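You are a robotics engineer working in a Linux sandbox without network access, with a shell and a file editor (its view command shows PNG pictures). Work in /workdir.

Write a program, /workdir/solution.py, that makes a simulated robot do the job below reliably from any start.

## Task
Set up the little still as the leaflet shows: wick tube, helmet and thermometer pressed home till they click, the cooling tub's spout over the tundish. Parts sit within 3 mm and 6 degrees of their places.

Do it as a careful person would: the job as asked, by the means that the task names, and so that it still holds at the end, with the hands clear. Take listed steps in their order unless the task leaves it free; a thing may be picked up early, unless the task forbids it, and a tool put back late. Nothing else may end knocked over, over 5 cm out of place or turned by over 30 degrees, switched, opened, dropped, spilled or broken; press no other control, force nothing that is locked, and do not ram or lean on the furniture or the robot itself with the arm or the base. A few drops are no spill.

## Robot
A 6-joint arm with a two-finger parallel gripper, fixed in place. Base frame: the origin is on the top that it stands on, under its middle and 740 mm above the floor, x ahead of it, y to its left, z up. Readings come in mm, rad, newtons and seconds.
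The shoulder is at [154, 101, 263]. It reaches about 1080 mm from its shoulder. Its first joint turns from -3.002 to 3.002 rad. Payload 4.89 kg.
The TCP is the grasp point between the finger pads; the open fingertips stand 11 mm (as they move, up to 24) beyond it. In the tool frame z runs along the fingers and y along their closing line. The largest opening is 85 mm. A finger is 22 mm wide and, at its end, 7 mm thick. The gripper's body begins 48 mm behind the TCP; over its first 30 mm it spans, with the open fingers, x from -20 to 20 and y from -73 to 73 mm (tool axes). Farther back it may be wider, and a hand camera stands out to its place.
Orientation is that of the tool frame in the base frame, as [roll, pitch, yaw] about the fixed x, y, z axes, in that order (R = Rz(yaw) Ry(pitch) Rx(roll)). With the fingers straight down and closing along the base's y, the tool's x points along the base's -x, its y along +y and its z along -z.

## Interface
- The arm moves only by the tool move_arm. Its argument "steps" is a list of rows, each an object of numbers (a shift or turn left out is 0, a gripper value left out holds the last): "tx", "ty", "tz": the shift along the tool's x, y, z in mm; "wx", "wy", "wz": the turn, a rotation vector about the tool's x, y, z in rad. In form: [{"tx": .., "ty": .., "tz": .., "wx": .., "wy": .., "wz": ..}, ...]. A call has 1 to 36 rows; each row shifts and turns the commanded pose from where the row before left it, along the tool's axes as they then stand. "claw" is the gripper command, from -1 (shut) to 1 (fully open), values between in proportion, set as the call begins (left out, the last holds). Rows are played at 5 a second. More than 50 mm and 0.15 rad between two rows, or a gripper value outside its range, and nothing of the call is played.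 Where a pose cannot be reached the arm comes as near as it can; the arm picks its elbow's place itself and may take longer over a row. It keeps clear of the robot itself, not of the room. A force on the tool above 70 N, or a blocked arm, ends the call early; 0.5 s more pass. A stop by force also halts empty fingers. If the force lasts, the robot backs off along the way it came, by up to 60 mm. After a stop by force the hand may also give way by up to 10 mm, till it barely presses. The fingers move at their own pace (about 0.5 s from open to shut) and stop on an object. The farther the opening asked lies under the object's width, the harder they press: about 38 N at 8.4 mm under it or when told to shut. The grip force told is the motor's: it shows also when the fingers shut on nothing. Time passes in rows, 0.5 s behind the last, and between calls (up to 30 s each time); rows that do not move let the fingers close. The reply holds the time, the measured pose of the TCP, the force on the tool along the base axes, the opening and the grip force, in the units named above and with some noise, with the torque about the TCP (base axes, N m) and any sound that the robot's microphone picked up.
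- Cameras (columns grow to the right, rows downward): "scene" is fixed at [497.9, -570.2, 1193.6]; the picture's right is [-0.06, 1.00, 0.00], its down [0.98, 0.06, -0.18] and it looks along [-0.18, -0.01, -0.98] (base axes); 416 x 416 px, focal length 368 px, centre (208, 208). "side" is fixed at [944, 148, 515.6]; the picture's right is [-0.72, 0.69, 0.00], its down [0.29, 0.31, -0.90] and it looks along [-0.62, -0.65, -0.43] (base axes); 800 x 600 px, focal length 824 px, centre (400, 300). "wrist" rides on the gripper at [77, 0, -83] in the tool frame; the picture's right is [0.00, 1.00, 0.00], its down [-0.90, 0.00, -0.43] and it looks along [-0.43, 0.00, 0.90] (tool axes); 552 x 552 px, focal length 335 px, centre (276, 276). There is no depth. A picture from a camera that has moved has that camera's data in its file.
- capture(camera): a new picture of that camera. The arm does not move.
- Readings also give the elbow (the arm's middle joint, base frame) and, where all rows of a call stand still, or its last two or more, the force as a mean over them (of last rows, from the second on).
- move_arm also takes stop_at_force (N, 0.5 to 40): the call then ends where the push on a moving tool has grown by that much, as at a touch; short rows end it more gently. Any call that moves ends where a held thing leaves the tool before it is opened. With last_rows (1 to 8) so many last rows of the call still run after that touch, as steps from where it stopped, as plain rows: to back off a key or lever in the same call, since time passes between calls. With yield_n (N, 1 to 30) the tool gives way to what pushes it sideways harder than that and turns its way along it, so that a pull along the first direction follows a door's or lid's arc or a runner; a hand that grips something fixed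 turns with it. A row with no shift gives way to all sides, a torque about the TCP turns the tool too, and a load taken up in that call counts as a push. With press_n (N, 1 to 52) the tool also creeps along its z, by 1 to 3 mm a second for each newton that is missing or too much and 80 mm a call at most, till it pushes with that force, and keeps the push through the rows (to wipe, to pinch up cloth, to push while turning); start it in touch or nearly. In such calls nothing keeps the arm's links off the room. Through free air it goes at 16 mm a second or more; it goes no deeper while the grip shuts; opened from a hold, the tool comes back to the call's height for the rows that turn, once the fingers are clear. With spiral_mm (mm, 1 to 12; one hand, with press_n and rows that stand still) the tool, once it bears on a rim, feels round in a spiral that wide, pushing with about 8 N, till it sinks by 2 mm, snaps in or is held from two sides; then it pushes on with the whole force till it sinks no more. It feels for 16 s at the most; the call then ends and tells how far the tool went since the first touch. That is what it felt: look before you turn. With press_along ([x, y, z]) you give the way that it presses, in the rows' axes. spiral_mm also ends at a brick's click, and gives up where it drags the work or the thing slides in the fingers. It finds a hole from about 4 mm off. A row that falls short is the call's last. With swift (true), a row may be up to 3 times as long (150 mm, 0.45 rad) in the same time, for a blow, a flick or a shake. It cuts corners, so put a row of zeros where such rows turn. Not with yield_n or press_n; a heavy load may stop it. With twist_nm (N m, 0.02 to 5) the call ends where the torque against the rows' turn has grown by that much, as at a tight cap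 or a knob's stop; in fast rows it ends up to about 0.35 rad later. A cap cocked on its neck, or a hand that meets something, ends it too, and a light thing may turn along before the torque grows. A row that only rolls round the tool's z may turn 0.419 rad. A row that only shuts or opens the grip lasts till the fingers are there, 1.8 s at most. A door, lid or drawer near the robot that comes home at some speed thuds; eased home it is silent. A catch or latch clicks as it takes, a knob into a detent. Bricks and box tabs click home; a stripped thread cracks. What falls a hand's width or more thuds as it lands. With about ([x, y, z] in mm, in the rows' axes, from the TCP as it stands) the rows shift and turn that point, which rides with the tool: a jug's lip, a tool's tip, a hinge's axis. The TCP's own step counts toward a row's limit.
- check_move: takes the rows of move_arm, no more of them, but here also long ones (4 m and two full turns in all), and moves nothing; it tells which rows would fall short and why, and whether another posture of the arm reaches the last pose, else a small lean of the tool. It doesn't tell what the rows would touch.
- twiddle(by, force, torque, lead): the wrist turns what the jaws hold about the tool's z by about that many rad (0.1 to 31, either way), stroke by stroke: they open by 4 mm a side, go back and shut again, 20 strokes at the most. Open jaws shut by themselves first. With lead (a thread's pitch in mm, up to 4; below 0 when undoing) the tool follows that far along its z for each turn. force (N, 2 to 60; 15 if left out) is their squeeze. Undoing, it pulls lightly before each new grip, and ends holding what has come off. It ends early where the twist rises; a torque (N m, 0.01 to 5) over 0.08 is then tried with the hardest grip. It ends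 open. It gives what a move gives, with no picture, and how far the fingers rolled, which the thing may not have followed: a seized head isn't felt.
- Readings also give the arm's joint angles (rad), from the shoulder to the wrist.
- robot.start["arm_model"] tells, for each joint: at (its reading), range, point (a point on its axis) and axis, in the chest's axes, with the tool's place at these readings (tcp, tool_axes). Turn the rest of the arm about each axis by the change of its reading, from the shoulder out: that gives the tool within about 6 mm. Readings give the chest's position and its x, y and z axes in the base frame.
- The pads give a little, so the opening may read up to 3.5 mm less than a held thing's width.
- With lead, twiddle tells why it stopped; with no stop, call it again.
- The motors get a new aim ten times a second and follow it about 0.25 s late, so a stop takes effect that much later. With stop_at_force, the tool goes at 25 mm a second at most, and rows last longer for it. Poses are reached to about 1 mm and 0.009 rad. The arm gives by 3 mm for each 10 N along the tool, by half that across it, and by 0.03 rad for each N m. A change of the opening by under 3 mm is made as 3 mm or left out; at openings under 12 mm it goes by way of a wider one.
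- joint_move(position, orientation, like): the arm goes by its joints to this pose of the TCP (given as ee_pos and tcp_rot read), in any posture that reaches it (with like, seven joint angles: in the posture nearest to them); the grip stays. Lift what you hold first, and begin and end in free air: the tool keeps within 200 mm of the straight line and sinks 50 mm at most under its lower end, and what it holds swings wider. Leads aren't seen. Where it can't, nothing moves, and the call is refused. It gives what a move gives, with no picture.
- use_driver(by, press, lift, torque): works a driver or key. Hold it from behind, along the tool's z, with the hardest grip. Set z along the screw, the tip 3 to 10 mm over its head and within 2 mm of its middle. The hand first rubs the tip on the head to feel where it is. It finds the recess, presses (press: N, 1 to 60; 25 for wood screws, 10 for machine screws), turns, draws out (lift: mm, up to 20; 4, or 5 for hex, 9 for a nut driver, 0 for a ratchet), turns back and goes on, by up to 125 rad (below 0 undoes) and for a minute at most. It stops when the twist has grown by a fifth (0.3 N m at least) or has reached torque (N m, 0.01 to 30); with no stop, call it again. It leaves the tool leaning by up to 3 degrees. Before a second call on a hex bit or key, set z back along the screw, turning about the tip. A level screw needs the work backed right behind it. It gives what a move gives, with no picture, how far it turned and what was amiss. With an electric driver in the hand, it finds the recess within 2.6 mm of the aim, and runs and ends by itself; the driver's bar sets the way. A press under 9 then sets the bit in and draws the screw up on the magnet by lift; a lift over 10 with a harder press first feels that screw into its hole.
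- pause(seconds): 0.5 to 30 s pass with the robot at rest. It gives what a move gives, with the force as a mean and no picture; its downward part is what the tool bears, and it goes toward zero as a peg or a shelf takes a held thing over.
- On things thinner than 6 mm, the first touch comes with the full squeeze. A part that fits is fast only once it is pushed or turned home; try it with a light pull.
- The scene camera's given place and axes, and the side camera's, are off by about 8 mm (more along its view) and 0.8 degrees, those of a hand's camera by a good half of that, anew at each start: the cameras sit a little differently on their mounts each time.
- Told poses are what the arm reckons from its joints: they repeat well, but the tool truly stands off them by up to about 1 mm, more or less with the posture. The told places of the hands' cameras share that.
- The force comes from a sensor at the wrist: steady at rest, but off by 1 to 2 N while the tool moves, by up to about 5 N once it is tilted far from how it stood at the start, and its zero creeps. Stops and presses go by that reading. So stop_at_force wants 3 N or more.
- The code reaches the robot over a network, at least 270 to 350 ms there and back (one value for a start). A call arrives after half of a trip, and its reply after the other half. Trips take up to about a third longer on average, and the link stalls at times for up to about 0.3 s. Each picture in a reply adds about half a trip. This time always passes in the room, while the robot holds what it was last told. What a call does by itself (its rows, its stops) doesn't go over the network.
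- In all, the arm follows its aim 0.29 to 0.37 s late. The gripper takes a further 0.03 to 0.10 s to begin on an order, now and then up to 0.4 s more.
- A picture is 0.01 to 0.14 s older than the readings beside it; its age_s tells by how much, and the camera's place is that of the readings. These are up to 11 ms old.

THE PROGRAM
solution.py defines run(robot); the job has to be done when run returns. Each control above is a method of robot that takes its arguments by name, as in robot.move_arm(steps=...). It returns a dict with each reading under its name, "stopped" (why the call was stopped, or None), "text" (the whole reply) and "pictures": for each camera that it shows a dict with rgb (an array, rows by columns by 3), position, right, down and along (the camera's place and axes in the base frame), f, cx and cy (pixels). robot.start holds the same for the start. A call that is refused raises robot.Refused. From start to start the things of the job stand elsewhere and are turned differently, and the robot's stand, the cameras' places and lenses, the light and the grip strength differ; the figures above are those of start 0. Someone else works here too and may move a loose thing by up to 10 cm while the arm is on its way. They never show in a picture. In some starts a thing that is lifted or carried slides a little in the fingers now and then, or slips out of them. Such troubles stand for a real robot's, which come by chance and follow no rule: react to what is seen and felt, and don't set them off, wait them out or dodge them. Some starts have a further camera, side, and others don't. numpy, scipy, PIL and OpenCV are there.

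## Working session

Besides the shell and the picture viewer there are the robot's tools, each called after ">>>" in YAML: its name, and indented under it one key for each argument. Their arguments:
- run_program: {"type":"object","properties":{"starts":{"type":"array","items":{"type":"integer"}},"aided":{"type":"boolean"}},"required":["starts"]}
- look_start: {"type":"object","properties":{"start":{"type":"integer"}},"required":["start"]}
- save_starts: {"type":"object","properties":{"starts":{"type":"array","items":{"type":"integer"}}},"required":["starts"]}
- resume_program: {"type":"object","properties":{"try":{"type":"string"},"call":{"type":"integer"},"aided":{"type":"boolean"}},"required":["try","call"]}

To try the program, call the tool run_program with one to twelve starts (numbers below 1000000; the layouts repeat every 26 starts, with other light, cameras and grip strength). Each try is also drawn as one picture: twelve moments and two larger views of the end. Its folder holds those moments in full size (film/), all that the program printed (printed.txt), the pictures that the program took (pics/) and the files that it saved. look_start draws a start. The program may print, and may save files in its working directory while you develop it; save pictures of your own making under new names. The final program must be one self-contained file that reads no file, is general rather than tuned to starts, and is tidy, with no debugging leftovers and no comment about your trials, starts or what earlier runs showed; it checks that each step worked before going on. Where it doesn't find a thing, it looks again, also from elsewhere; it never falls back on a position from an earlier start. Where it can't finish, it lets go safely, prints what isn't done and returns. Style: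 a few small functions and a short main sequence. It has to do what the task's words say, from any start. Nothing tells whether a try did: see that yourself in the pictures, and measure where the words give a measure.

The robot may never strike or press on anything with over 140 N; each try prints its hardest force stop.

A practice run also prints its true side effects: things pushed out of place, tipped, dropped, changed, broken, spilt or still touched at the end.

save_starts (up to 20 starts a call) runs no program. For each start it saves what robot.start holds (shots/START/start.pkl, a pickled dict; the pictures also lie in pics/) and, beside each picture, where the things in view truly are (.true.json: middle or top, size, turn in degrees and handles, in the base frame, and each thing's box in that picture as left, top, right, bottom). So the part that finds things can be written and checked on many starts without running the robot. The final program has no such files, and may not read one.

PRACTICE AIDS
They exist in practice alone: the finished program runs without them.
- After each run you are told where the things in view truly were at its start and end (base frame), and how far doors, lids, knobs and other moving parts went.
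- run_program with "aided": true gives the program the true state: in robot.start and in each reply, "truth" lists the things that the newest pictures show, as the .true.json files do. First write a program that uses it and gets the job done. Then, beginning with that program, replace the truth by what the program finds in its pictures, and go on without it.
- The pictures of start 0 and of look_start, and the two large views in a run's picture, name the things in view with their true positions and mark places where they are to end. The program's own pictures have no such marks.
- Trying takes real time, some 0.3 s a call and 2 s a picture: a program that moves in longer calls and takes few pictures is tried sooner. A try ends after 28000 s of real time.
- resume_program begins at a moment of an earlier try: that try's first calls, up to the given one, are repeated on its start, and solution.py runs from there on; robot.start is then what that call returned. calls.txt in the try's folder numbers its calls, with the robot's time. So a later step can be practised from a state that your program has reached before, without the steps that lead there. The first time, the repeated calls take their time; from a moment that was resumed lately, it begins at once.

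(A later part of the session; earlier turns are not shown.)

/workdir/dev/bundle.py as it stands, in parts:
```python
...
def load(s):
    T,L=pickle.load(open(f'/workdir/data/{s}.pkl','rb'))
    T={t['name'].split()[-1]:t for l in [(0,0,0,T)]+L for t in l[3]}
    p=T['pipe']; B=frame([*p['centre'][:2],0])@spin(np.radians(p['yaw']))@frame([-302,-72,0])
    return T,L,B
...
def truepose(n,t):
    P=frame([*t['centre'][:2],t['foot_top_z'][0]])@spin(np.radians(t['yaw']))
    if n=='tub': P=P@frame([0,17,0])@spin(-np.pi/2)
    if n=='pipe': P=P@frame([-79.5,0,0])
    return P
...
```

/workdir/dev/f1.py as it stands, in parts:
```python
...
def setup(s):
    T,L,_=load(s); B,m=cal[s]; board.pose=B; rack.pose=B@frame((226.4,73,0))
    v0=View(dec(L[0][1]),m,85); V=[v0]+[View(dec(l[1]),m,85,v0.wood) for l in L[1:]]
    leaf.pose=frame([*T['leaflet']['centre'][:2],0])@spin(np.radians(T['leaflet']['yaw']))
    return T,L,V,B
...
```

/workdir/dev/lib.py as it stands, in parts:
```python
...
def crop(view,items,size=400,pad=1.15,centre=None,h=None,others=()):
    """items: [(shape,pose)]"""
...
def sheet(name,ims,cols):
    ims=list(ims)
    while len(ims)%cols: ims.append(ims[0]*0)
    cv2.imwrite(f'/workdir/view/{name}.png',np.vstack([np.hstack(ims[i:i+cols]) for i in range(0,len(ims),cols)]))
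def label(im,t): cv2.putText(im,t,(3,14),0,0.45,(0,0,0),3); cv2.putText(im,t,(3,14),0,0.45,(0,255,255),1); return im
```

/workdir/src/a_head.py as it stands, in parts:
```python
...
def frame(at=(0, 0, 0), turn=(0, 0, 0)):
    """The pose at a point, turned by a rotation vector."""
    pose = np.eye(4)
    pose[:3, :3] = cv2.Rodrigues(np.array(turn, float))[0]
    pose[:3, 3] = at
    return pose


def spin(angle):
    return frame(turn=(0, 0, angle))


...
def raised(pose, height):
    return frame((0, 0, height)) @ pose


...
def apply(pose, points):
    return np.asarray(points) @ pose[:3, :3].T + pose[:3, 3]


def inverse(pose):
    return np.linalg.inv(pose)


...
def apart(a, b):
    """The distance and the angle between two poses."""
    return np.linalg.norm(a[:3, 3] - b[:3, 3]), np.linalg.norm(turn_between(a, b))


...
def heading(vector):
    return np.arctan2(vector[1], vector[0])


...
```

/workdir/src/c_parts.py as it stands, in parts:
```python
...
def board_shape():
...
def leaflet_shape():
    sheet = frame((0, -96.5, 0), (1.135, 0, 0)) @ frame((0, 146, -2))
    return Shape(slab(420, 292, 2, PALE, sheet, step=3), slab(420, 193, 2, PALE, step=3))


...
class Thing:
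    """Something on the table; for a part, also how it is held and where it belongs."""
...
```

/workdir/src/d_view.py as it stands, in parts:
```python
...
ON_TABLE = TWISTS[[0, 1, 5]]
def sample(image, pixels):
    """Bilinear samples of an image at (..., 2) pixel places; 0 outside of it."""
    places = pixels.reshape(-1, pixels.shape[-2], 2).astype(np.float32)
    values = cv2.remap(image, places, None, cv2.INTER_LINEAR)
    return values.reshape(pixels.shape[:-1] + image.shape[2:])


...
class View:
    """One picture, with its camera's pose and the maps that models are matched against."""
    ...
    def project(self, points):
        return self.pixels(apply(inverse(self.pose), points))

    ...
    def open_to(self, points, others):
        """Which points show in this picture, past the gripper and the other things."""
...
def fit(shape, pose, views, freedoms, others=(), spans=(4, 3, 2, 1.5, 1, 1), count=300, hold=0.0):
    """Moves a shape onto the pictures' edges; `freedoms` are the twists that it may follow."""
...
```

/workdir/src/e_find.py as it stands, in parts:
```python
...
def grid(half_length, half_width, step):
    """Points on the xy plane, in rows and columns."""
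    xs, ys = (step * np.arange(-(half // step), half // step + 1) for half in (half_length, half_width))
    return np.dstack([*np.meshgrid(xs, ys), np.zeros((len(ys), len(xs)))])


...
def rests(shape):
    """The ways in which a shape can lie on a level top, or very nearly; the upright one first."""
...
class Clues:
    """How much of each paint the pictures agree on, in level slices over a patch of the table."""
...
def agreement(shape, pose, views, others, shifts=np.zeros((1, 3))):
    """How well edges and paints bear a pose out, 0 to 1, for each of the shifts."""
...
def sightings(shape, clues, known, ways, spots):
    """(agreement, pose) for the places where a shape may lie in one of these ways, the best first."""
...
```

```bash
cd /workdir && cat dev/lib.py dev/h1.py dev/f1.py dev/f3.py dev/plan1.py dev/lay.py; sed -n 1,60p dev/bundle.py | head -40; ls runs; head -40 runs/012_start41/printed.txt
```

```text
import pickle,sys,glob,time,json
for _f in sorted(glob.glob('/workdir/src/*.py')): exec(compile(open(_f).read(),_f,'exec'))
def dec(p):
    p=dict(p)
    if p['rgb'].ndim<3: p['rgb']=cv2.imdecode(p['rgb'],1)
    return p
def toolof(r):
    T=np.eye(4); T[:3,:3]=Rotation.from_euler('xyz',r['tcp_rot']).as_matrix(); T[:3,3]=r['ee_pos']; return T
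def crop(view,items,size=400,pad=1.15,centre=None,h=None,others=()):
    """items: [(shape,pose)]"""
    sh,po=items[0] if items else (None,None)
    c=view.project(apply(po,sh.middle)) if centre is None else np.array(centre,float)
    if h is None: h=max(12,sh.reach*view.scale(apply(po,sh.middle))*pad)
    k=size/2/h
    M=np.array([[k,0,size/2-k*c[0]],[0,k,size/2-k*c[1]]])
    im=np.ascontiguousarray(cv2.warpAffine(view.rgb,M,(size,size),flags=cv2.INTER_CUBIC)[...,::-1])
    for sh,po in items:
        pts,_=view.outline(sh,po,others,int(300+sh.reach*4))
        for u in (view.project(pts)-c)*k+size/2: cv2.circle(im,tuple(np.round(u).astype(int)),1,(255,255,0),-1 if size>300 else 0) if size>300 else cv2.line(im,tuple(np.round(u).astype(int)),tuple(np.round(u).astype(int)),(255,255,0))
    return im
def sheet(name,ims,cols):
    ims=list(ims)
    while len(ims)%cols: ims.append(ims[0]*0)
    cv2.imwrite(f'/workdir/view/{name}.png',np.vstack([np.hstack(ims[i:i+cols]) for i in range(0,len(ims),cols)]))
def label(im,t): cv2.putText(im,t,(3,14),0,0.45,(0,0,0),3); cv2.putText(im,t,(3,14),0,0.45,(0,255,255),1); return im
exec(open('/workdir/dev/bundle.py').read())
board=Thing('board',board_shape()); parts=still_parts(board); P={p.name:p for p in parts}
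def tn(p): return {'wick tube':'tube','swan neck':'pipe'}.get(p.name,p.name)
def loadlog(s):
    L=pickle.load(open(f'logs/{s}.pkl','rb')); T={}
    for l in L[:5]: T.update({t['name'].split()[-1]:t for t in l[3]})
    try: B,m=pickle.load(open(f'logs/{s}.cal','rb'))
    except FileNotFoundError:
        B=raised(truepose('pipe',T['pipe']),-8)@frame((-226.4,-73,0))
        B,m=calibrate(board.shape,B,[View(dec(l[1]),None,85) for l in L[:5]],(10,10,8,6,4,3,2,1.5,1,1)); pickle.dump((B,m),open(f'logs/{s}.cal','wb'))
    return L,B,m
def tru(l,p): return ([t for t in l[3] if t['name'].endswith(tn(p))]+[None])[0]
if __name__=='__main__':
  L,B,m=loadlog(sys.argv[1]); ims=[]
  for p in parts:
    g={l[0].split()[-1]:l for l in L[::-1] if l[0].startswith(p.name)}
    if 'over' not in g: continue
    v=View(dec(g['open'][1]),m,g['open'][2]['gripper_width']); P0=fit(p.shape,truepose(tn(p),tru(g['open'],p)),[v],ON_TABLE,count=500)
    ih=inverse(toolof(g['open'][2]))@P0
    for k in ('lifted','over'):
        v=View(dec(g[k][1]),m,g[k][2]['gripper_width']); im=crop(v,[(p.shape,toolof(g[k][2])@ih)],size=320,pad=1.25 if p.name!='swan neck' else .9)
        ims.append(label((255*(im/255.)**.7).astype(np.uint8),p.name+' '+k))
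  sheet('g1',ims,6)
exec(open('/workdir/dev/bundle.py').read())
np.set_printoptions(precision=2,suppress=True,linewidth=200)
cal=pickle.load(open('dev/cal.pkl','rb'))
board=Thing('board',board_shape(),top=16); parts=still_parts(board); rack=Thing('rack',rack_shape(),top=8); leaf=Thing('leaflet',leaflet_shape()); stand=Thing('stand',stand_shape(),pose=np.eye(4))
def setup(s):
    T,L,_=load(s); B,m=cal[s]; board.pose=B; rack.pose=B@frame((226.4,73,0))
    v0=View(dec(L[0][1]),m,85); V=[v0]+[View(dec(l[1]),m,85,v0.wood) for l in L[1:]]
    leaf.pose=frame([*T['leaflet']['centre'][:2],0])@spin(np.radians(T['leaflet']['yaw']))
    return T,L,V,B
def err(p,n,pose,T):
    t=T[tname(n)]; h=apply(pose,p.shape.hull); c=(h.max(0)+h.min(0))/2
    return np.linalg.norm(c[:2]-t['centre'][:2]),np.degrees(tilt_of(pose))-t['tilt']
if __name__=='__main__':
  if len(sys.argv)==1:
    for p in parts: print(p.name,p.shape.round,round(p.shape.reach),len(rests(p.shape)),sorted({round(np.degrees(tilt_of(r))) for r in rests(p.shape)}))
  for s in map(int,sys.argv[1:]):
    T,L,V,B=setup(s); V=[v for v,l in zip(V,L) if l[0] in('high','cal','survey')]
    known=[board,rack,leaf,stand]; print('start',s,V[0].wood)
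    for group in ((3,2,8,5,6),(10,0,4),(9,7,11,1)):
        t0=time.time(); C=Clues(V,B,(540,285),3,known); new=[]
        for i in group:
            p=parts[i]; S=sightings(p.shape,C,known)
            E=[(sc,*err(p,NAMES[i],po,T)) for sc,po in S]
            good=[e for e in E if e[1]<9 and abs(e[2])<12]; bad=[e for e in E if e not in good]
            if not good or good[0][0]<.4 or bad and bad[0][0]>.75*good[0][0]: print(f'  {p.name:12s} tilt {T[tname(NAMES[i])]["tilt"]:4.0f} good',np.array(good[:1]),'bad',np.array(bad[:2]).tolist() and np.array(bad[:2]).ravel(),round(time.time()-t0),flush=True); t0=time.time()
            if S: p.pose=S[0][1]; new.append(p)
        known=known+new
exec(open('/workdir/dev/f1.py').read().split("if __name__")[0])
def truth_err(p,n,T):
    t=T[tname(n)]
    if t['tilt']: 
        return np.linalg.norm(p.middle-t['centre']),np.degrees(tilt_of(p.pose))-t['tilt'],0
    P=truepose(n,t); return np.linalg.norm(p.pose[:3,3]-P[:3,3]),np.degrees(tilt_of(p.pose)),0 if p.fold==ROUND else np.degrees(wrap(heading(p.pose[:3,0])-heading(P[:3,0]),2*np.pi/p.fold))
if __name__=='__main__':
  for s in map(int,sys.argv[1:]):
    T,L,V,B=setup(s); W=[v for v,l in zip(V,L) if l[0] in('high','cal','survey')]; t0=time.time()
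    for p in parts: p.pose=None
    H=identify(parts,W,B,(540,285),[board,rack,leaf,stand]); out=[]
    for p,n in zip(parts,NAMES):
        if p.pose is None: out.append(f"{n} MISSING {[round(np.linalg.norm(h-T[tname(n)]['centre'])) for h in H[p][:12:2]]}"); continue
        e=truth_err(p,n,T)
        if e[0]>2.5 or abs(e[1])>3 or abs(e[2])>2.5 or p.score<.42: out.append(f"{n} {p.score:.2f} {np.round(e,1)}")
    print(s,round(time.time()-t0),' | '.join(out),flush=True)
exec(open('/workdir/dev/bundle.py').read())
t0=time.time()
board=Thing('board',board_shape()); parts=still_parts(board); rack=Thing('rack',rack_shape()); leaf=Thing('leaflet',leaflet_shape()); stand=Thing('stand',stand_shape(),pose=np.eye(4)); wall=Thing('wall',wall_shape())
print('models',time.time()-t0)
for s in map(int,sys.argv[1:]):
    T={t['name'].split()[-1]:t for f in glob.glob(f'shots/{s}/pics/*.true.json') for t in json.load(open(f))['things']}
    if len([n for n in NAMES if tname(n) in T])<12: print(s,'missing',[n for n in NAMES if tname(n) not in T])
    for n,p in zip(NAMES,parts): p.pose=truepose(n,T[tname(n)]) if tname(n) in T and not T[tname(n)]['tilt'] else None
    if parts[10].pose is None: continue
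    board.pose=raised(parts[10].pose,-8)@frame((-226.4,-73,0)); rack.pose=raised(parts[10].pose,-8); wall.pose=board.pose@frame((0,460,0))
    leaf.pose=board.pose@frame((-280,260,0))
    q=np.array([0,0,0,0,0,0.])
    out=[]
    for p in parts:
        at=apply(p.base.pose,p.seat); G=frame(at)@spin(heading(board.pose[:3,0])+(p.facing or 0))
        if p.pose is not None:
            t0=time.time(); th=[t for t in parts+[board,rack,leaf,stand,wall] if t is not p and t.pose is not None]
            pl=plan_move(p,likenesses(p,G),th,q,p.entry+12)
            if pl is None: out.append(f'{p.name[:4]} NONE'); 
            else:
                ih=inverse(pl.pick)@p.pose
                def room(tool): return min(body_gaps(tool,pl.width,th).min(),gaps(load_balls(p.shape,tool@ih),th).min())
                t1=time.time(); r=find_route(raised(pl.pick,LIFT),raised(pl.goal@inverse(ih),p.entry+15),room)
                out.append(f"{p.name[:4]} {pl.cost:.0f}/{np.degrees(np.pi-tilt_of(pl.pick)):.0f}°/{'X' if r is None else int(r[len(r)//2](.5)[2,3])} {t1-t0:.0f}+{time.time()-t1:.0f}s")
        p.pose=G
    print(s,' | '.join(out),flush=True)
exec(open('/workdir/dev/bundle.py').read())
np.set_printoptions(precision=2,suppress=True,linewidth=200)
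for s in list(range(40)):
    T={t['name'].split()[-1]:t for f in glob.glob(f'shots/{s}/pics/*.true.json') for t in json.load(open(f))['things']}
    st=pickle.load(open(f'shots/{s}/start.pkl','rb'))
    if 'pipe' not in T: print(s,'no pipe'); continue
    B=raised(truepose('pipe',T['pipe']),-8)@frame((-226.4,-73,0)); S=st['pictures']['scene']; aim=S['position']-np.array(S['along'])*S['position'][2]/S['along'][2]
    q=np.delete(st['joint angles'],2)
    print(s,'board',B[:2,3].round(),round(np.degrees(heading(B[:3,0]))),'base in board',apply(inverse(B),(0,0,0))[:2].round(),'aim',apply(inverse(B),aim)[:2].round(),'tcp',apply(inverse(B),st['ee_pos']).round(),q,'ik' if arm_joints(toolof(st)) is not None else 'NOIK', 'side' in st['pictures'])
exec(open('/workdir/dev/lib.py').read())
from scipy.spatial import cKDTree
import inspect
def defaults(f): return {k:p.default for k,p in inspect.signature(f).parameters.items()}
def tune(make,par,obs,free,spans=(2,1.5,1,1),mounts=False,count=1200,prior=0.5):
    """obs: list of [pose, views, freedoms]; poses (and mounts) refitted jointly"""
    par=dict(par); n=len(free)
    for span in spans:
        jit={k:v+1e-2*np.sin(i*7.1+1) for i,(k,v) in enumerate(par.items())}
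        sh=make(**jit); alt=[]
        for k in free:
            s2=make(**{**jit,k:jit[k]+1e-4}); alt.append((s2.at,None if len(s2.at)==len(sh.at) else cKDTree(s2.at)))
        own=cKDTree(sh.at)
        H=np.eye(n)*prior; g=np.zeros(n); res=[]; back=[]
        for o in obs:
            Js=[];Rs=[];Ws=[]; about=apply(o[0],sh.middle)
            for v in o[1]:
                pts,nrm=v.outline(sh,o[0],o[3] if len(o)>3 and isinstance(o[3],list) else (),count)
                if len(pts)<20: continue
                tg,w=edge_targets(v,pts,nrm,span); u=v.project(pts); r=np.sum((u-tg)*nrm,1); loc=apply(inverse(o[0]),pts)
                J=[]; i0=own.query(loc)[1]
                for at,tr in alt:
                    if tr is None: q=at[i0]
                    else: d,i=tr.query(loc); q=at[i]
                    q=np.where((np.linalg.norm(q-loc,axis=1)<1e-2)[:,None],q,loc)
                    J.append(np.sum((v.project(apply(o[0],q))-u)*nrm,1)/1e-4)
                for tw in o[2]: J.append(np.sum((v.project(apply(nudged(np.eye(4),tw*1e-3,about),pts))-u)*nrm,1)/1e-3)
                if mounts:
                    for e in np.eye(6)*1e-3: J.append(np.sum((v.pixels(apply(inverse(v.pose@frame(e[:3],e[3:]/300)),pts))-u)*nrm,1)/1e-3)
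                Js.append(np.array(J).T);Rs.append(r);Ws.append(w/(1+(r/(span/2))**2))
            if not Js: back.append(None); continue
            J=np.vstack(Js);r=np.concatenate(Rs);w=np.concatenate(Ws); res.append(r[w>.2])
            A=(J.T*w)@J; b=(J.T*w)@r; Ai=np.linalg.inv(A[n:,n:]+np.eye(len(A)-n)*.1); K=A[:n,n:]@Ai
            H+=A[:n,:n]-K@A[n:,:n]; g+=b[:n]-K@b[n:]; back.append((Ai,A[n:,:n],b[n:],about))
        st=-np.linalg.solve(H,g)
        for o,bk in zip(obs,back):
            if bk is None: continue
            e=-bk[0]@(bk[2]+bk[1]@st); k=len(o[2]); o[0]=nudged(o[0],e[:k]@o[2],bk[3])
            if mounts:
                m=o[1][0].mount@frame(e[k:k+3],e[k+3:]/300)
003_start27
004_start27
005_start27
006_start12
007_start12
008_start12
009_start56
009_start60
010_start19
010_start21
010_start23
010_start33
010_start35
010_start55
010_start57
010_start59
010_start62
010_start66
010_start68
010_start74
011_start0
011_start12
012_start26
012_start27
012_start32
012_start37
012_start39
012_start41
mount [1.5 1.9 0.5] board [ 253.9 -558.6    0. ]
== burner
pick [ 433.8 -821.4    0. ] [474.0, -778.0, 16.0] tilt 0
grip 0.0 [0.2, 0.5, -0.1]
  in hand [-0.2 -0.1 -1.6] [-0.1 -2.4 -0. ] [0.5, 0.3, -0.4] 0 [0.0, 31.0] 28.3
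  in hand [ 1.9  0.1 -4.3] [-1.6 -3.   0. ] [-0.1, 0.3, 0.0] 0 [0.0, 31.0] 42.0
  down [-0.1  0.2 -6.3] [0.0, 0.0, -0.1] [-0.01, -0.01, 0.03]
  set [-2.8  0.4 -1.3] [-5.1 -7.4 -0. ] [ 241.2 -631.1   16. ] [[474.0, -778.0, 16.0], -152.0, 0, [0.0, 31.0]] 67
== wick tube
pick [ 328.9 -179.3    0. ] [328.0, -179.0, 10.0] tilt 0
grip 16.1 [-0.3, -0.5, -0.6]
  in hand [-1.6 -1.1  1.3] [-0.4 -2.5  0. ] [-0.3, -0.5, -0.3] 1 [28.0, 47.0] 28.2
  in hand [-2.6 -0.4  1.4] [-0.6 -3.1 -0. ] [-0.1, -0.4, 0.0] 1 [65.0, 84.0] 64.9
  down [ 0.1  1.  -6.3] [-0.2, -0.7, 0.0] [0.1, -0.03, 0.02]
   # 76 ['press_n'] gripper_width: 16.1 ['mean force', "joints allow a turn about the tool's z of"]
  pressed [  0.4   0.9 -31.3] [-3.0, 15.6, 47.2]
   # 77 ['press_n'] gripper_width: 16.1 ['mean force', "joints allow a turn about the tool's z of"]
  eased [  0.4   0.8 -31.2] [-0.2, -0.7, 2.5]
  set [-1.2  1.3 -2.1] [-11.1  -0.4  -0. ] [ 238.4 -630.7   40.7] [[238.0, -630.0, 26.0], -120.0, 0, [16.0, 35.0]] 145
== trivet
pick [  181.5 -1011.2     0. ] [181.0, -1010.0, 35.0] tilt 30
grip 13.6 [-0.4, -0.2, 1.5]
  in hand [-2.1  0.4  1. ] [ 0.3 -0.3  0.6] [-0.7, 0.6, -1.4] 0 [28.0, 98.0] 27.4
  in hand [-2.   1.3  1.1] [ 0.4 -0.7  2.2] [0.0, -0.4, -1.5] 0 [44.0, 115.0] 44.6
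   # 110 ['stop_at_force'] gripper_width: 13.6 | stopped in row 7: the force on the tool changed by as much as was asked ["joints allow a turn about the tool's z of", 'stopped in row 7']
  down [ 0.2 -0.1  5.8] [0.1, 0.7, -1.8] [0.07, 0.02, 0.04]
   # 111 ['press_n', 'spiral_mm'] gripper_width: 14.0 | the tool went since the first touch: [-3.4, 2.8, -0.6] | stopped in row 5: it sank and bears again, or is held from two sides ['mean force', "joints allow a turn about the tool's z of", 'the tool went since the first touch', 'stopped in row 5']
  spiral [-4.   2.4 -1. ]
  set [-0.2 -1.1  0.1] [-0.   0.7 -0. ] [ 241.2 -631.1   16. ] [[240.0, -631.0, 51.0], 90.0, 0, [16.0, 86.0]] 76
== boiler
pick [ 243.8 -805.4    0. ] [243.0, -805.0, 36.0] tilt 0
grip 56.0 [0.5, 0.5, 0.4]
  in hand [ 0.  -0.2  0.5] [0.3 0.3 0. ] [0.0, 0.7, -3.2] 0 [27.0, 99.0] 27.3
  in hand [-0.1 -0.2  0.4] [0.3 0.3 0. ] [-0.2, 0.1, -2.4] 0 [106.0, 179.0] 106.1
   # 144 ['stop_at_force'] gripper_width: 56.0 | stopped in row 9: the force on the tool changed by as much as was asked ["joints allow a turn about the tool's z of", 'stopped in row 9']
  down [-0.1 -0.2 -0.4] [0.3, 0.4, -2.2] [-0.05, 0.03, 0.02]
  set [-0.3 -0.6  0.1] [-0.3 -0.1  0. ] [ 240.9 -632.2   80.1] [[240.0, -632.0, 116.0], 120.0, 0, [80.0, 152.0]] 58
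== sieve
pick [ 428.8 -538.1    0. ] [427.0, -537.0, 16.0] tilt 0
grip 11.9 [0.1, 0.3, 0.2]
```

View /workdir/start0/pics/000_side.png

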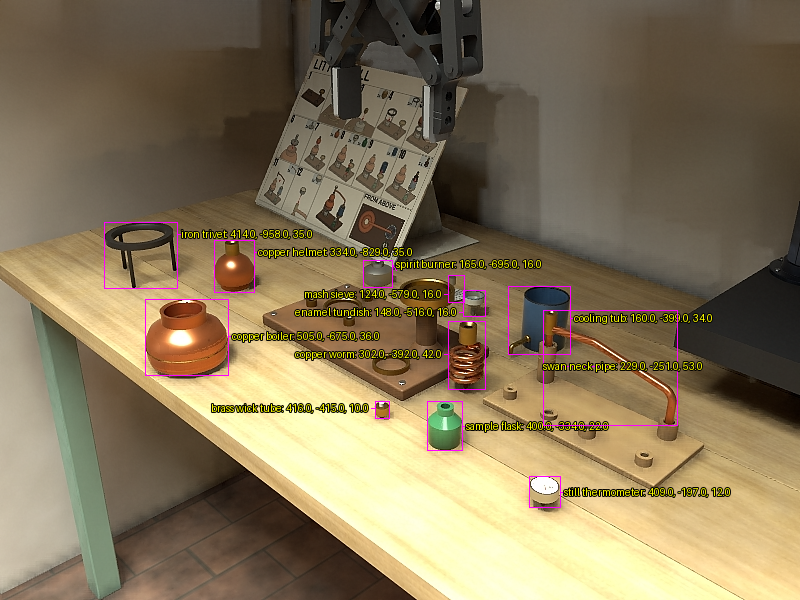

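View /workdir/start0/pics/000_scene.png

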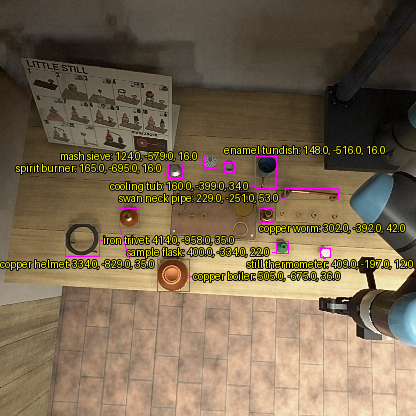

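```bash
cd /workdir && export OMP_NUM_THREADS=1 OPENBLAS_NUM_THREADS=1 && cat > /tmp/t.py <<'E'
import pickle,numpy as np
for s in ('a41','a37','a39','a26','a27','a0','a12'):
    L=pickle.load(open(f'logs/{s}.pkl','rb')); last={}
    for i,l in enumerate(L):
        for t in l[3]:
            n=t['name'].split()[-1]; c=np.array(t['centre'])
            if n in last and np.linalg.norm(c-last[n][0])>5 and not l[0].startswith({'tube':'wick','pipe':'swan'}.get(n,n)+' l') and 'over' not in l[0] and 'set' not in l[0] and 'lifted' not in l[0]: print(s,n,last[n],'->',c,i,l[0],l[2]['time'],l[2]['ee_pos'])
            last[n]=(c,i,l[0],l[2]['time'],l[2]['ee_pos'])
E
python /tmp/t.py; grep -n MOVED runs/01[12]*/printed.txt; sed -n 1,30p runs/012_start41/calls.txt | cut -c1-150
```

```text
a41 burner (array([ 433., -821.,   16.]), 5, 'burner hover', 51.7, [432.9, -821.0, 97.9]) -> [ 474. -778.   16.] 6 burner open 67.5 [434.0, -821.7, 33.1]
runs/011_start0/printed.txt:59:MOVED [ 400. -334.    0.] [ 442. -396.    0.]
1 7.4 s move_arm
2 7.7 s capture
3 13.5 s move_arm
4 13.9 s capture
5 19.1 s move_arm
6 19.4 s capture
7 28.4 s move_arm
8 33.3 s move_arm
9 33.6 s capture
10 38.8 s move_arm
11 39.1 s capture
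12 46.3 s move_arm
13 50.3 s move_arm
14 51.7 s move_arm
15 52.1 s capture
16 53.9 s move_arm
17 55.2 s move_arm
18 56.7 s move_arm
19 58.1 s move_arm
20 61.7 s move_arm
21 63.2 s move_arm
22 64.7 s move_arm
23 66.1 s move_arm
24 67.5 s move_arm
25 67.9 s capture
26 70.1 s move_arm
27 71.5 s move_arm
28 71.9 s capture
29 76.6 s move_arm
30 78.0 s move_arm
```

```bash
cd /workdir
export OMP_NUM_THREADS=1 OPENBLAS_NUM_THREADS=1; sed -n 40,80p dev/bundle.py; grep -h -i "heard" runs/01[12]*/printed.txt | cut -c1-150 | sed 's/\[.mean force.*//' ; cat > dev/l1.py <<'E'
exec(open('/workdir/dev/bundle.py').read())
np.set_printoptions(precision=2,suppress=True,linewidth=200)
leaf=Thing('leaflet',leaflet_shape()); board=Thing('board',board_shape(),top=16); ims=[]
for s in map(int,sys.argv[1:]):
    T={t['name'].split()[-1]:t for f in glob.glob(f'shots/{s}/pics/*.true.json') for t in json.load(open(f))['things']}
    st=pickle.load(open(f'shots/{s}/start.pkl','rb')); v=View(st['pictures']['scene'])
    B=raised(truepose('pipe',T['pipe']),-8)@frame((-226.4,-73,0)); board.pose=B
    t0=time.time(); C=Clues([v],B,(700,480),8,[board]); S=sightings(leaf.shape,C,[board],rests(leaf.shape)[:1],4)
    t=T.get('leaflet'); 
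    if t: L=frame([*t['centre'][:2],0])@spin(np.radians(t['yaw'])); print(s,(inverse(B)@L)[:2,3].round(),round(np.degrees(heading((inverse(B)@L)[:3,0]))),[(round(sc,2),round(apart(p,L)[0]),round(np.degrees(apart(p,L)[1]))) for sc,p in S[:4]],round(agreement(leaf.shape,fit(leaf.shape,L,[v],ON_TABLE),[v],[])[0],2),round(time.time()-t0,1))
    ims.append(label(crop(v,[(leaf.shape,S[0][1])] if S else [],300,centre=(208,208),h=208),str(s)))
sheet('leaf',ims,5)
E
python dev/l1.py $(seq 0 25)
```

```text
                m=o[1][0].mount@frame(e[k:k+3],e[k+3:]/300)
                for v in o[1]: v.mount=m
        for k,d in zip(free,st): par[k]=jit[k]+d
    print({k:round(float(par[k]),2) for k in free},'rms',np.concatenate(res).std().round(3),flush=True)
    return par
def load(s):
    T,L=pickle.load(open(f'/workdir/data/{s}.pkl','rb'))
    T={t['name'].split()[-1]:t for l in [(0,0,0,T)]+L for t in l[3]}
    p=T['pipe']; B=frame([*p['centre'][:2],0])@spin(np.radians(p['yaw']))@frame([-302,-72,0])
    return T,L,B
def board_make(L=273.9,W=153.1,H=17.5,bv=2,bx=-72.5,by=13,bi=22.6,bo=26.9,bh=22.7,sr=45.9,si=3.4,so=7.8,sh=25.8,sc=1.6,px=87.7,py=13,pi=30.1,po=33.3,ph=99.2,pf=92.2,pb=88.5,fx=87.5,fy=-47.6,fi=19.7,fo=23.1,fh=21.1,c=1.3,pc=1.6,col=13,ft=20.6,fth=29.4,sx=125.3,sy=65.3,scr=4.3,sch=18.5):
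    return Shape(slab(L,W,H,BROWN,bevel=bv),ring(bi,bo,H-1,bh,BRASS,(bx,by,0),c),ring(fi,fo,H-1,fh,BRASS,(fx,fy,0),c),
       *[ring(si,so,H-1,sh,BRASS,np.add(a,(bx,by,0)),sc) for a in threefold(sr)],
       *[lathe([(scr,H-1),(scr,sch),(0,sch)],PALE,(i*sx,j*sy,0)) for i in(1,-1) for j in(1,-1)],
       lathe([(ft,H),(col,fth),(col,pb),(po,pb),(po,ph),(pi+pc,ph),(pi,ph-pc),(pi,pf),(0,pf)],[BROWN]*2+[BRASS]*6,(px,py,0)))
def rack_make(L=224,W=102,H=8,cx=90,cy=-30,h1=62,h2=30,r1=8.5,r2=8.5,x0=-2,x1=55,x2=105,x3=174,y=-56,z0=17,z1=13,z2=17,z3=18,o0=7,o1=8.5,o2=8,o3=8,tx=160):
    return Shape(slab(L,W,H,WOOD,frame((cx,cy,0)),bevel=.5),ring(5,r1,H,h1,WOOD),ring(5,r2,H,h2,WOOD,(tx,0,0)),
       *[ring(o-4.5,o,H,z,WOOD,(x,y,0)) for x,z,o in ((x0,z0,o0),(x1,z1,o1),(x2,z2,o2),(x3,z3,o3))])
NAMES='burner wick trivet boiler sieve helmet flask tundish tub worm pipe thermometer'.split()
def tname(n): return 'tube' if n=='wick' else n
def truepose(n,t):
    P=frame([*t['centre'][:2],t['foot_top_z'][0]])@spin(np.radians(t['yaw']))
    if n=='tub': P=P@frame([0,17,0])@spin(-np.pi/2)
    if n=='pipe': P=P@frame([-79.5,0,0])
    return P
STARTS=(55,56,57,59,60,62,66,68,19,21,23,33,35,74)
def leaf_make(W=420,S=292,lean=.436,y0=-96.5,z0=0):
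    return Shape(slab(W,S,2,PALE,frame((0,y0,z0),(np.pi/2-lean,0,0))@frame((0,S/2,-2)),step=4))
   # 72 {'press_n': 48, 'press_along': [np.float64(0.001999998666667001), np.float64(-0.003592638676016627), np.float64(0.9999915464406071)]} time: 15
   # 73 {'press_n': 3, 'press_along': [np.float64(0.001999998666667001), np.float64(-0.003592638676016627), np.float64(0.9999915464406071)]} time: 161
   # 207 {'press_n': 48, 'press_along': [np.float64(-0.002999995500002017), np.float64(0.0015926457495541405), np.float64(0.9999942317366217)]} time: 
   # 74 {'press_n': 48, 'press_along': [np.float64(-0.010999778168008706), np.float64(0.00359242850842305), np.float64(0.9999330474275098)]} time: 170
   # 208 {'press_n': 48, 'press_along': [np.float64(0.0029999955000020407), np.float64(0.0015926457495540412), np.float64(0.9999942317366217)]} time: 
   # 74 ['press_n'] gripper_width: 16.0 | heard: snap 
   # 75 ['press_n'] gripper_width: 16.0 | heard: pop 
   # 76 ['claw'] gripper_width: 29.6 | heard: snap 
   # 214 ['press_n'] gripper_width: 19.5 | heard: snap 
   # 424 ['press_n'] gripper_width: 27.3 | heard: snap 
   # 73 ['press_n'] gripper_width: 15.6 | heard: snap 
   # 210 ['press_n'] gripper_width: 20.4 | heard: snap 
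   # 419 ['press_n'] gripper_width: 27.1 | heard: snap 
   # 76 ['press_n'] gripper_width: 15.6 | heard: snap 
   # 212 ['press_n'] gripper_width: 20.1 | heard: snap 
   # 214 ['press_n'] gripper_width: 20.3 | heard: snap 
   # 213 ['press_n'] gripper_width: 19.2 | heard: snap 
   # 426 ['claw'] gripper_width: 41.3 | heard: thud, thud 
   # 427 [] gripper_width: 41.3 | heard: thud, thud, thud, thud ["joints allow a turn about the tool's z of", 'heard']
3 [-243.  301.] -5 [(np.float64(0.49), 17, 0), (np.float64(0.34), 8, 4), (np.float64(0.21), 204, 180), (np.float64(0.19), 34, 10)] 0.28 0.6
4 [-274.  257.] 0 [(np.float64(0.44), 15, 1), (np.float64(0.43), 15, 1), (np.float64(0.21), 163, 176), (np.float64(0.2), 641, 169)] 0.33 0.6
5 [-279.  313.] 4 [(np.float64(0.4), 15, 0), (np.float64(0.31), 22, 4), (np.float64(0.25), 834, 5), (np.float64(0.2), 579, 0)] 0.23 0.6
11 [-252.  262.] -3 [(np.float64(0.56), 12, 0), (np.float64(0.44), 7, 3), (np.float64(0.23), 4, 8), (np.float64(0.17), 178, 79)] 0.42 0.6
12 [-242.  244.] 4 [(np.float64(0.58), 6, 1), (np.float64(0.46), 9, 2), (np.float64(0.34), 79, 179), (np.float64(0.24), 217, 3)] 0.58 0.6
15 [-361.  292.] -7 [(np.float64(0.36), 38, 2), (np.float64(0.36), 8, 3), (np.float64(0.33), 26, 179), (np.float64(0.2), 581, 18)] 0.56 0.6
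16 [-343.  295.] 5 [(np.float64(0.53), 13, 0), (np.float64(0.47), 14, 1), (np.float64(0.25), 178, 0), (np.float64(0.24), 13, 7)] 0.54 0.7
20 [-305.  265.] -9 [(np.float64(0.42), 13, 3), (np.float64(0.23), 50, 171), (np.float64(0.22), 832, 1), (np.float64(0.22), 17, 177)] 0.51 0.6
22 [-287.  309.] -4 [(np.float64(0.28), 50, 4), (np.float64(0.26), 42, 10), (np.float64(0.22), 69, 0), (np.float64(0.15), 850, 104)] 0.29 0.6
24 [-282.  263.] 2 [(np.float64(0.38), 10, 2), (np.float64(0.34), 30, 0), (np.float64(0.33), 88, 179), (np.float64(0.3), 90, 179)] 0.48 0.6
```

View /workdir/view/leaf.png

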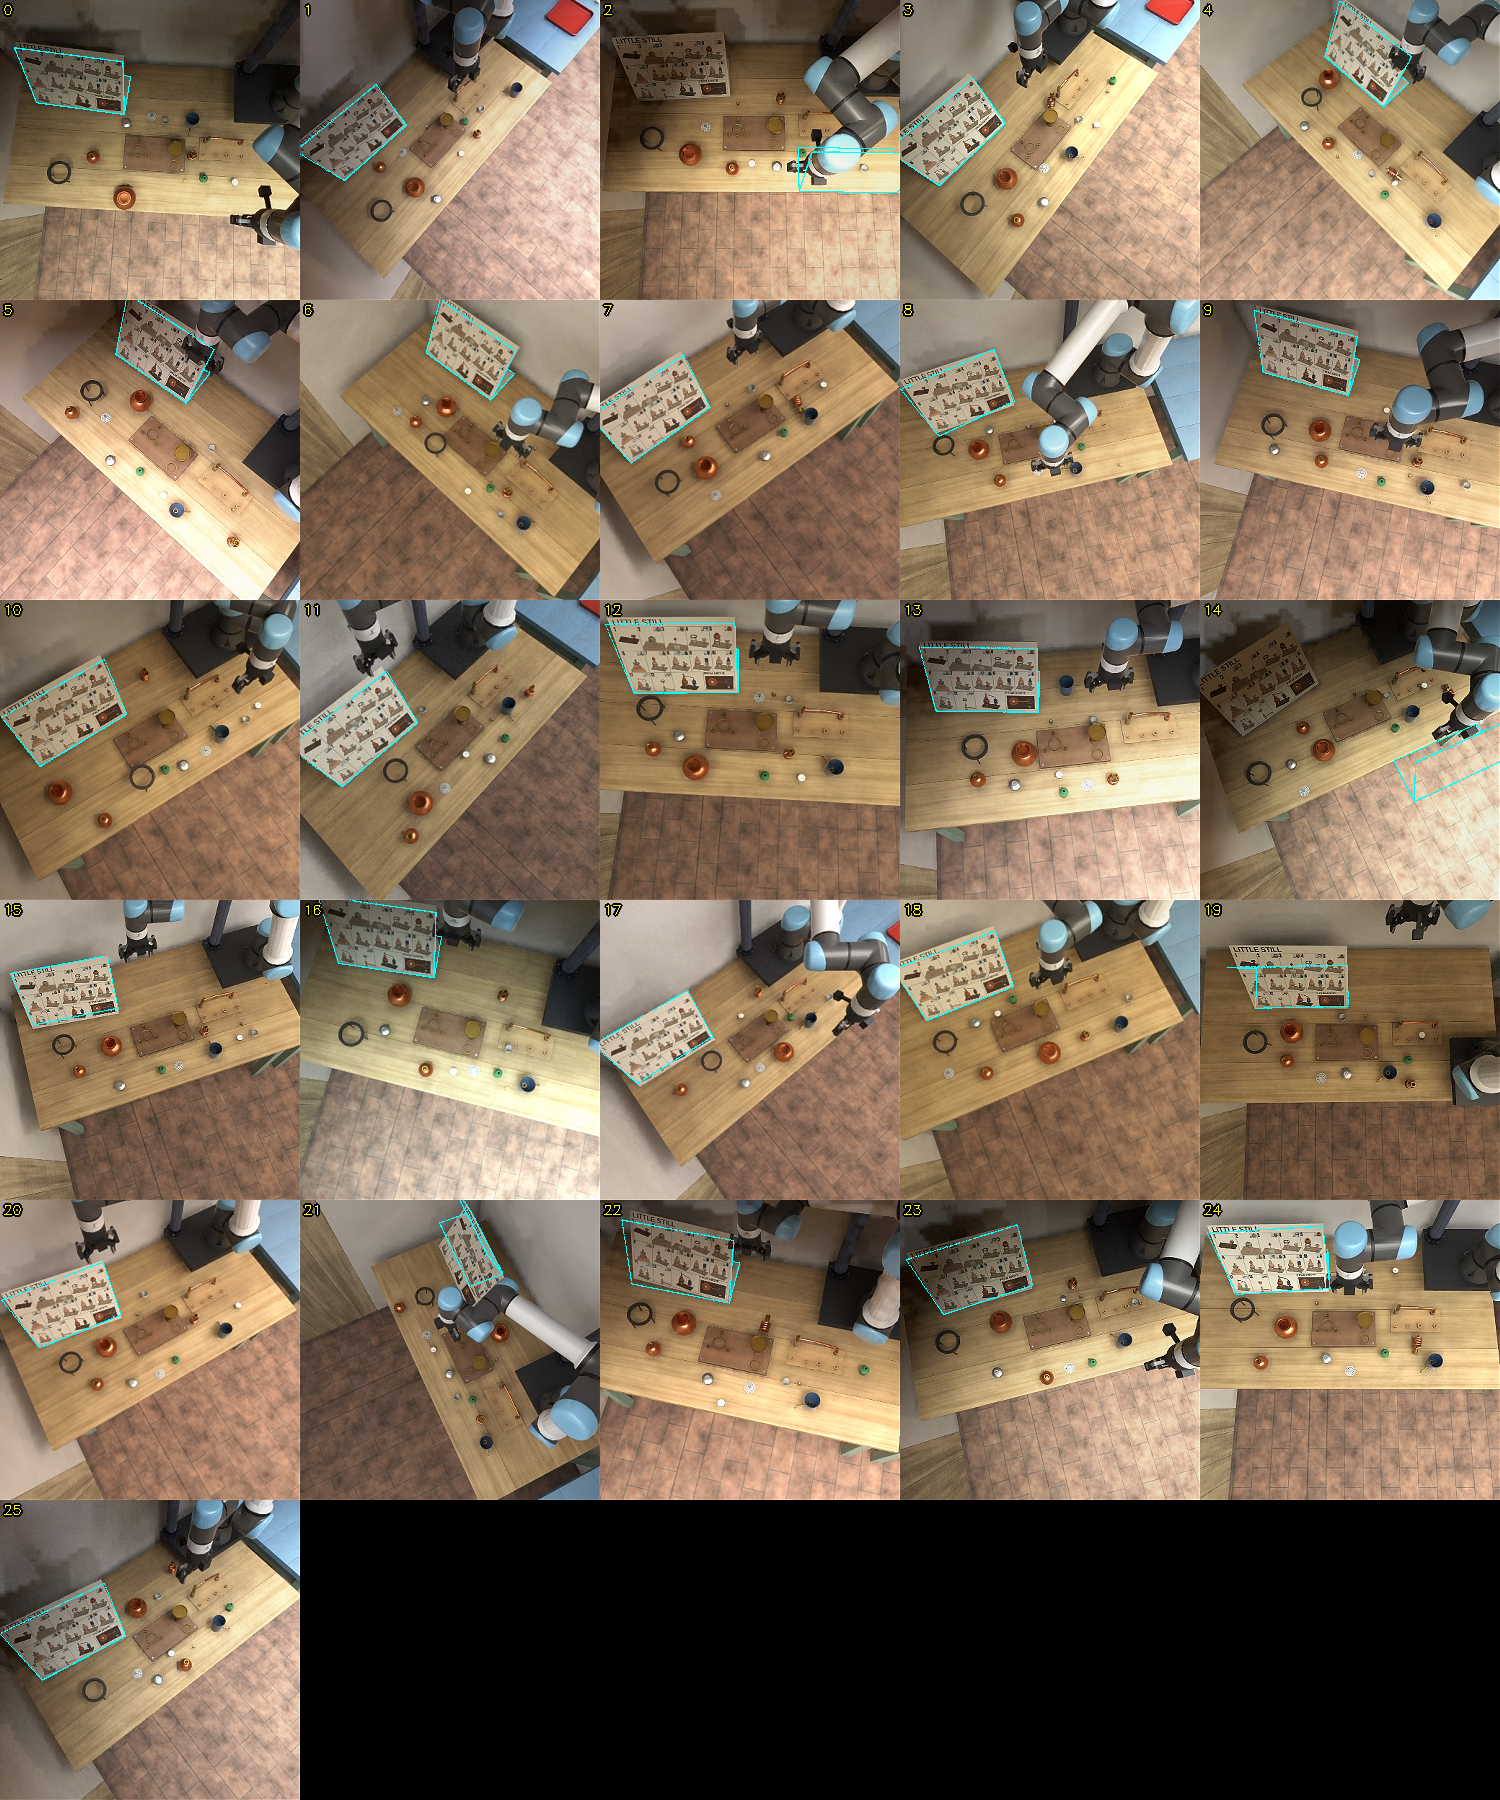

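```bash
cd /workdir && export OMP_NUM_THREADS=1 OPENBLAS_NUM_THREADS=1; cat > /tmp/t.py <<'E'
exec(open('/workdir/dev/f1.py').read().split("if __name__")[0])
ims=[]
for s in (55,57,59,68):
    T,L,V,B=setup(s); W=[v for v,l in zip(V,L) if l[0] in('high','cal','survey')]
    P=fit(leaf.shape,leaf.pose,W,ON_TABLE,spans=(6,4,2,1)); print(apart(P,leaf.pose))
    sh=P@frame((0,-96.5,0),(1.135,0,0))@frame((0,146,0))
    g=apply(sh,grid(230,160,0.6))[::-1]
    v=max(W,key=lambda v:(v.open_to(g[::20,::20].reshape(-1,3),[]).mean()))
    im=np.ascontiguousarray(sample(v.rgb,v.project(g))[...,::-1])
    for x in range(-200,201,50): cv2.line(im,(int(383+x/.6),0),(int(383+x/.6),12),(0,255,255)); cv2.putText(im,str(x),(int(383+x/.6),22),0,.4,(0,255,255))
    for y in range(-150,151,50): cv2.line(im,(0,int(266-y/.6)),(12,int(266-y/.6)),(0,255,255)); cv2.putText(im,str(y),(14,int(266-y/.6)),0,.4,(0,255,255))
    ims.append(im)
sheet('leaf',ims,2)
E
python /tmp/t.py
```

```text
(np.float64(3.019051711474015), np.float64(0.002431036871492008))
(np.float64(2.1885873272504486), np.float64(0.0005728341548624574))
(np.float64(2.2519229476949536), np.float64(0.008429724282992986))
(np.float64(2.200690416138079), np.float64(0.007245697504506695))
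```

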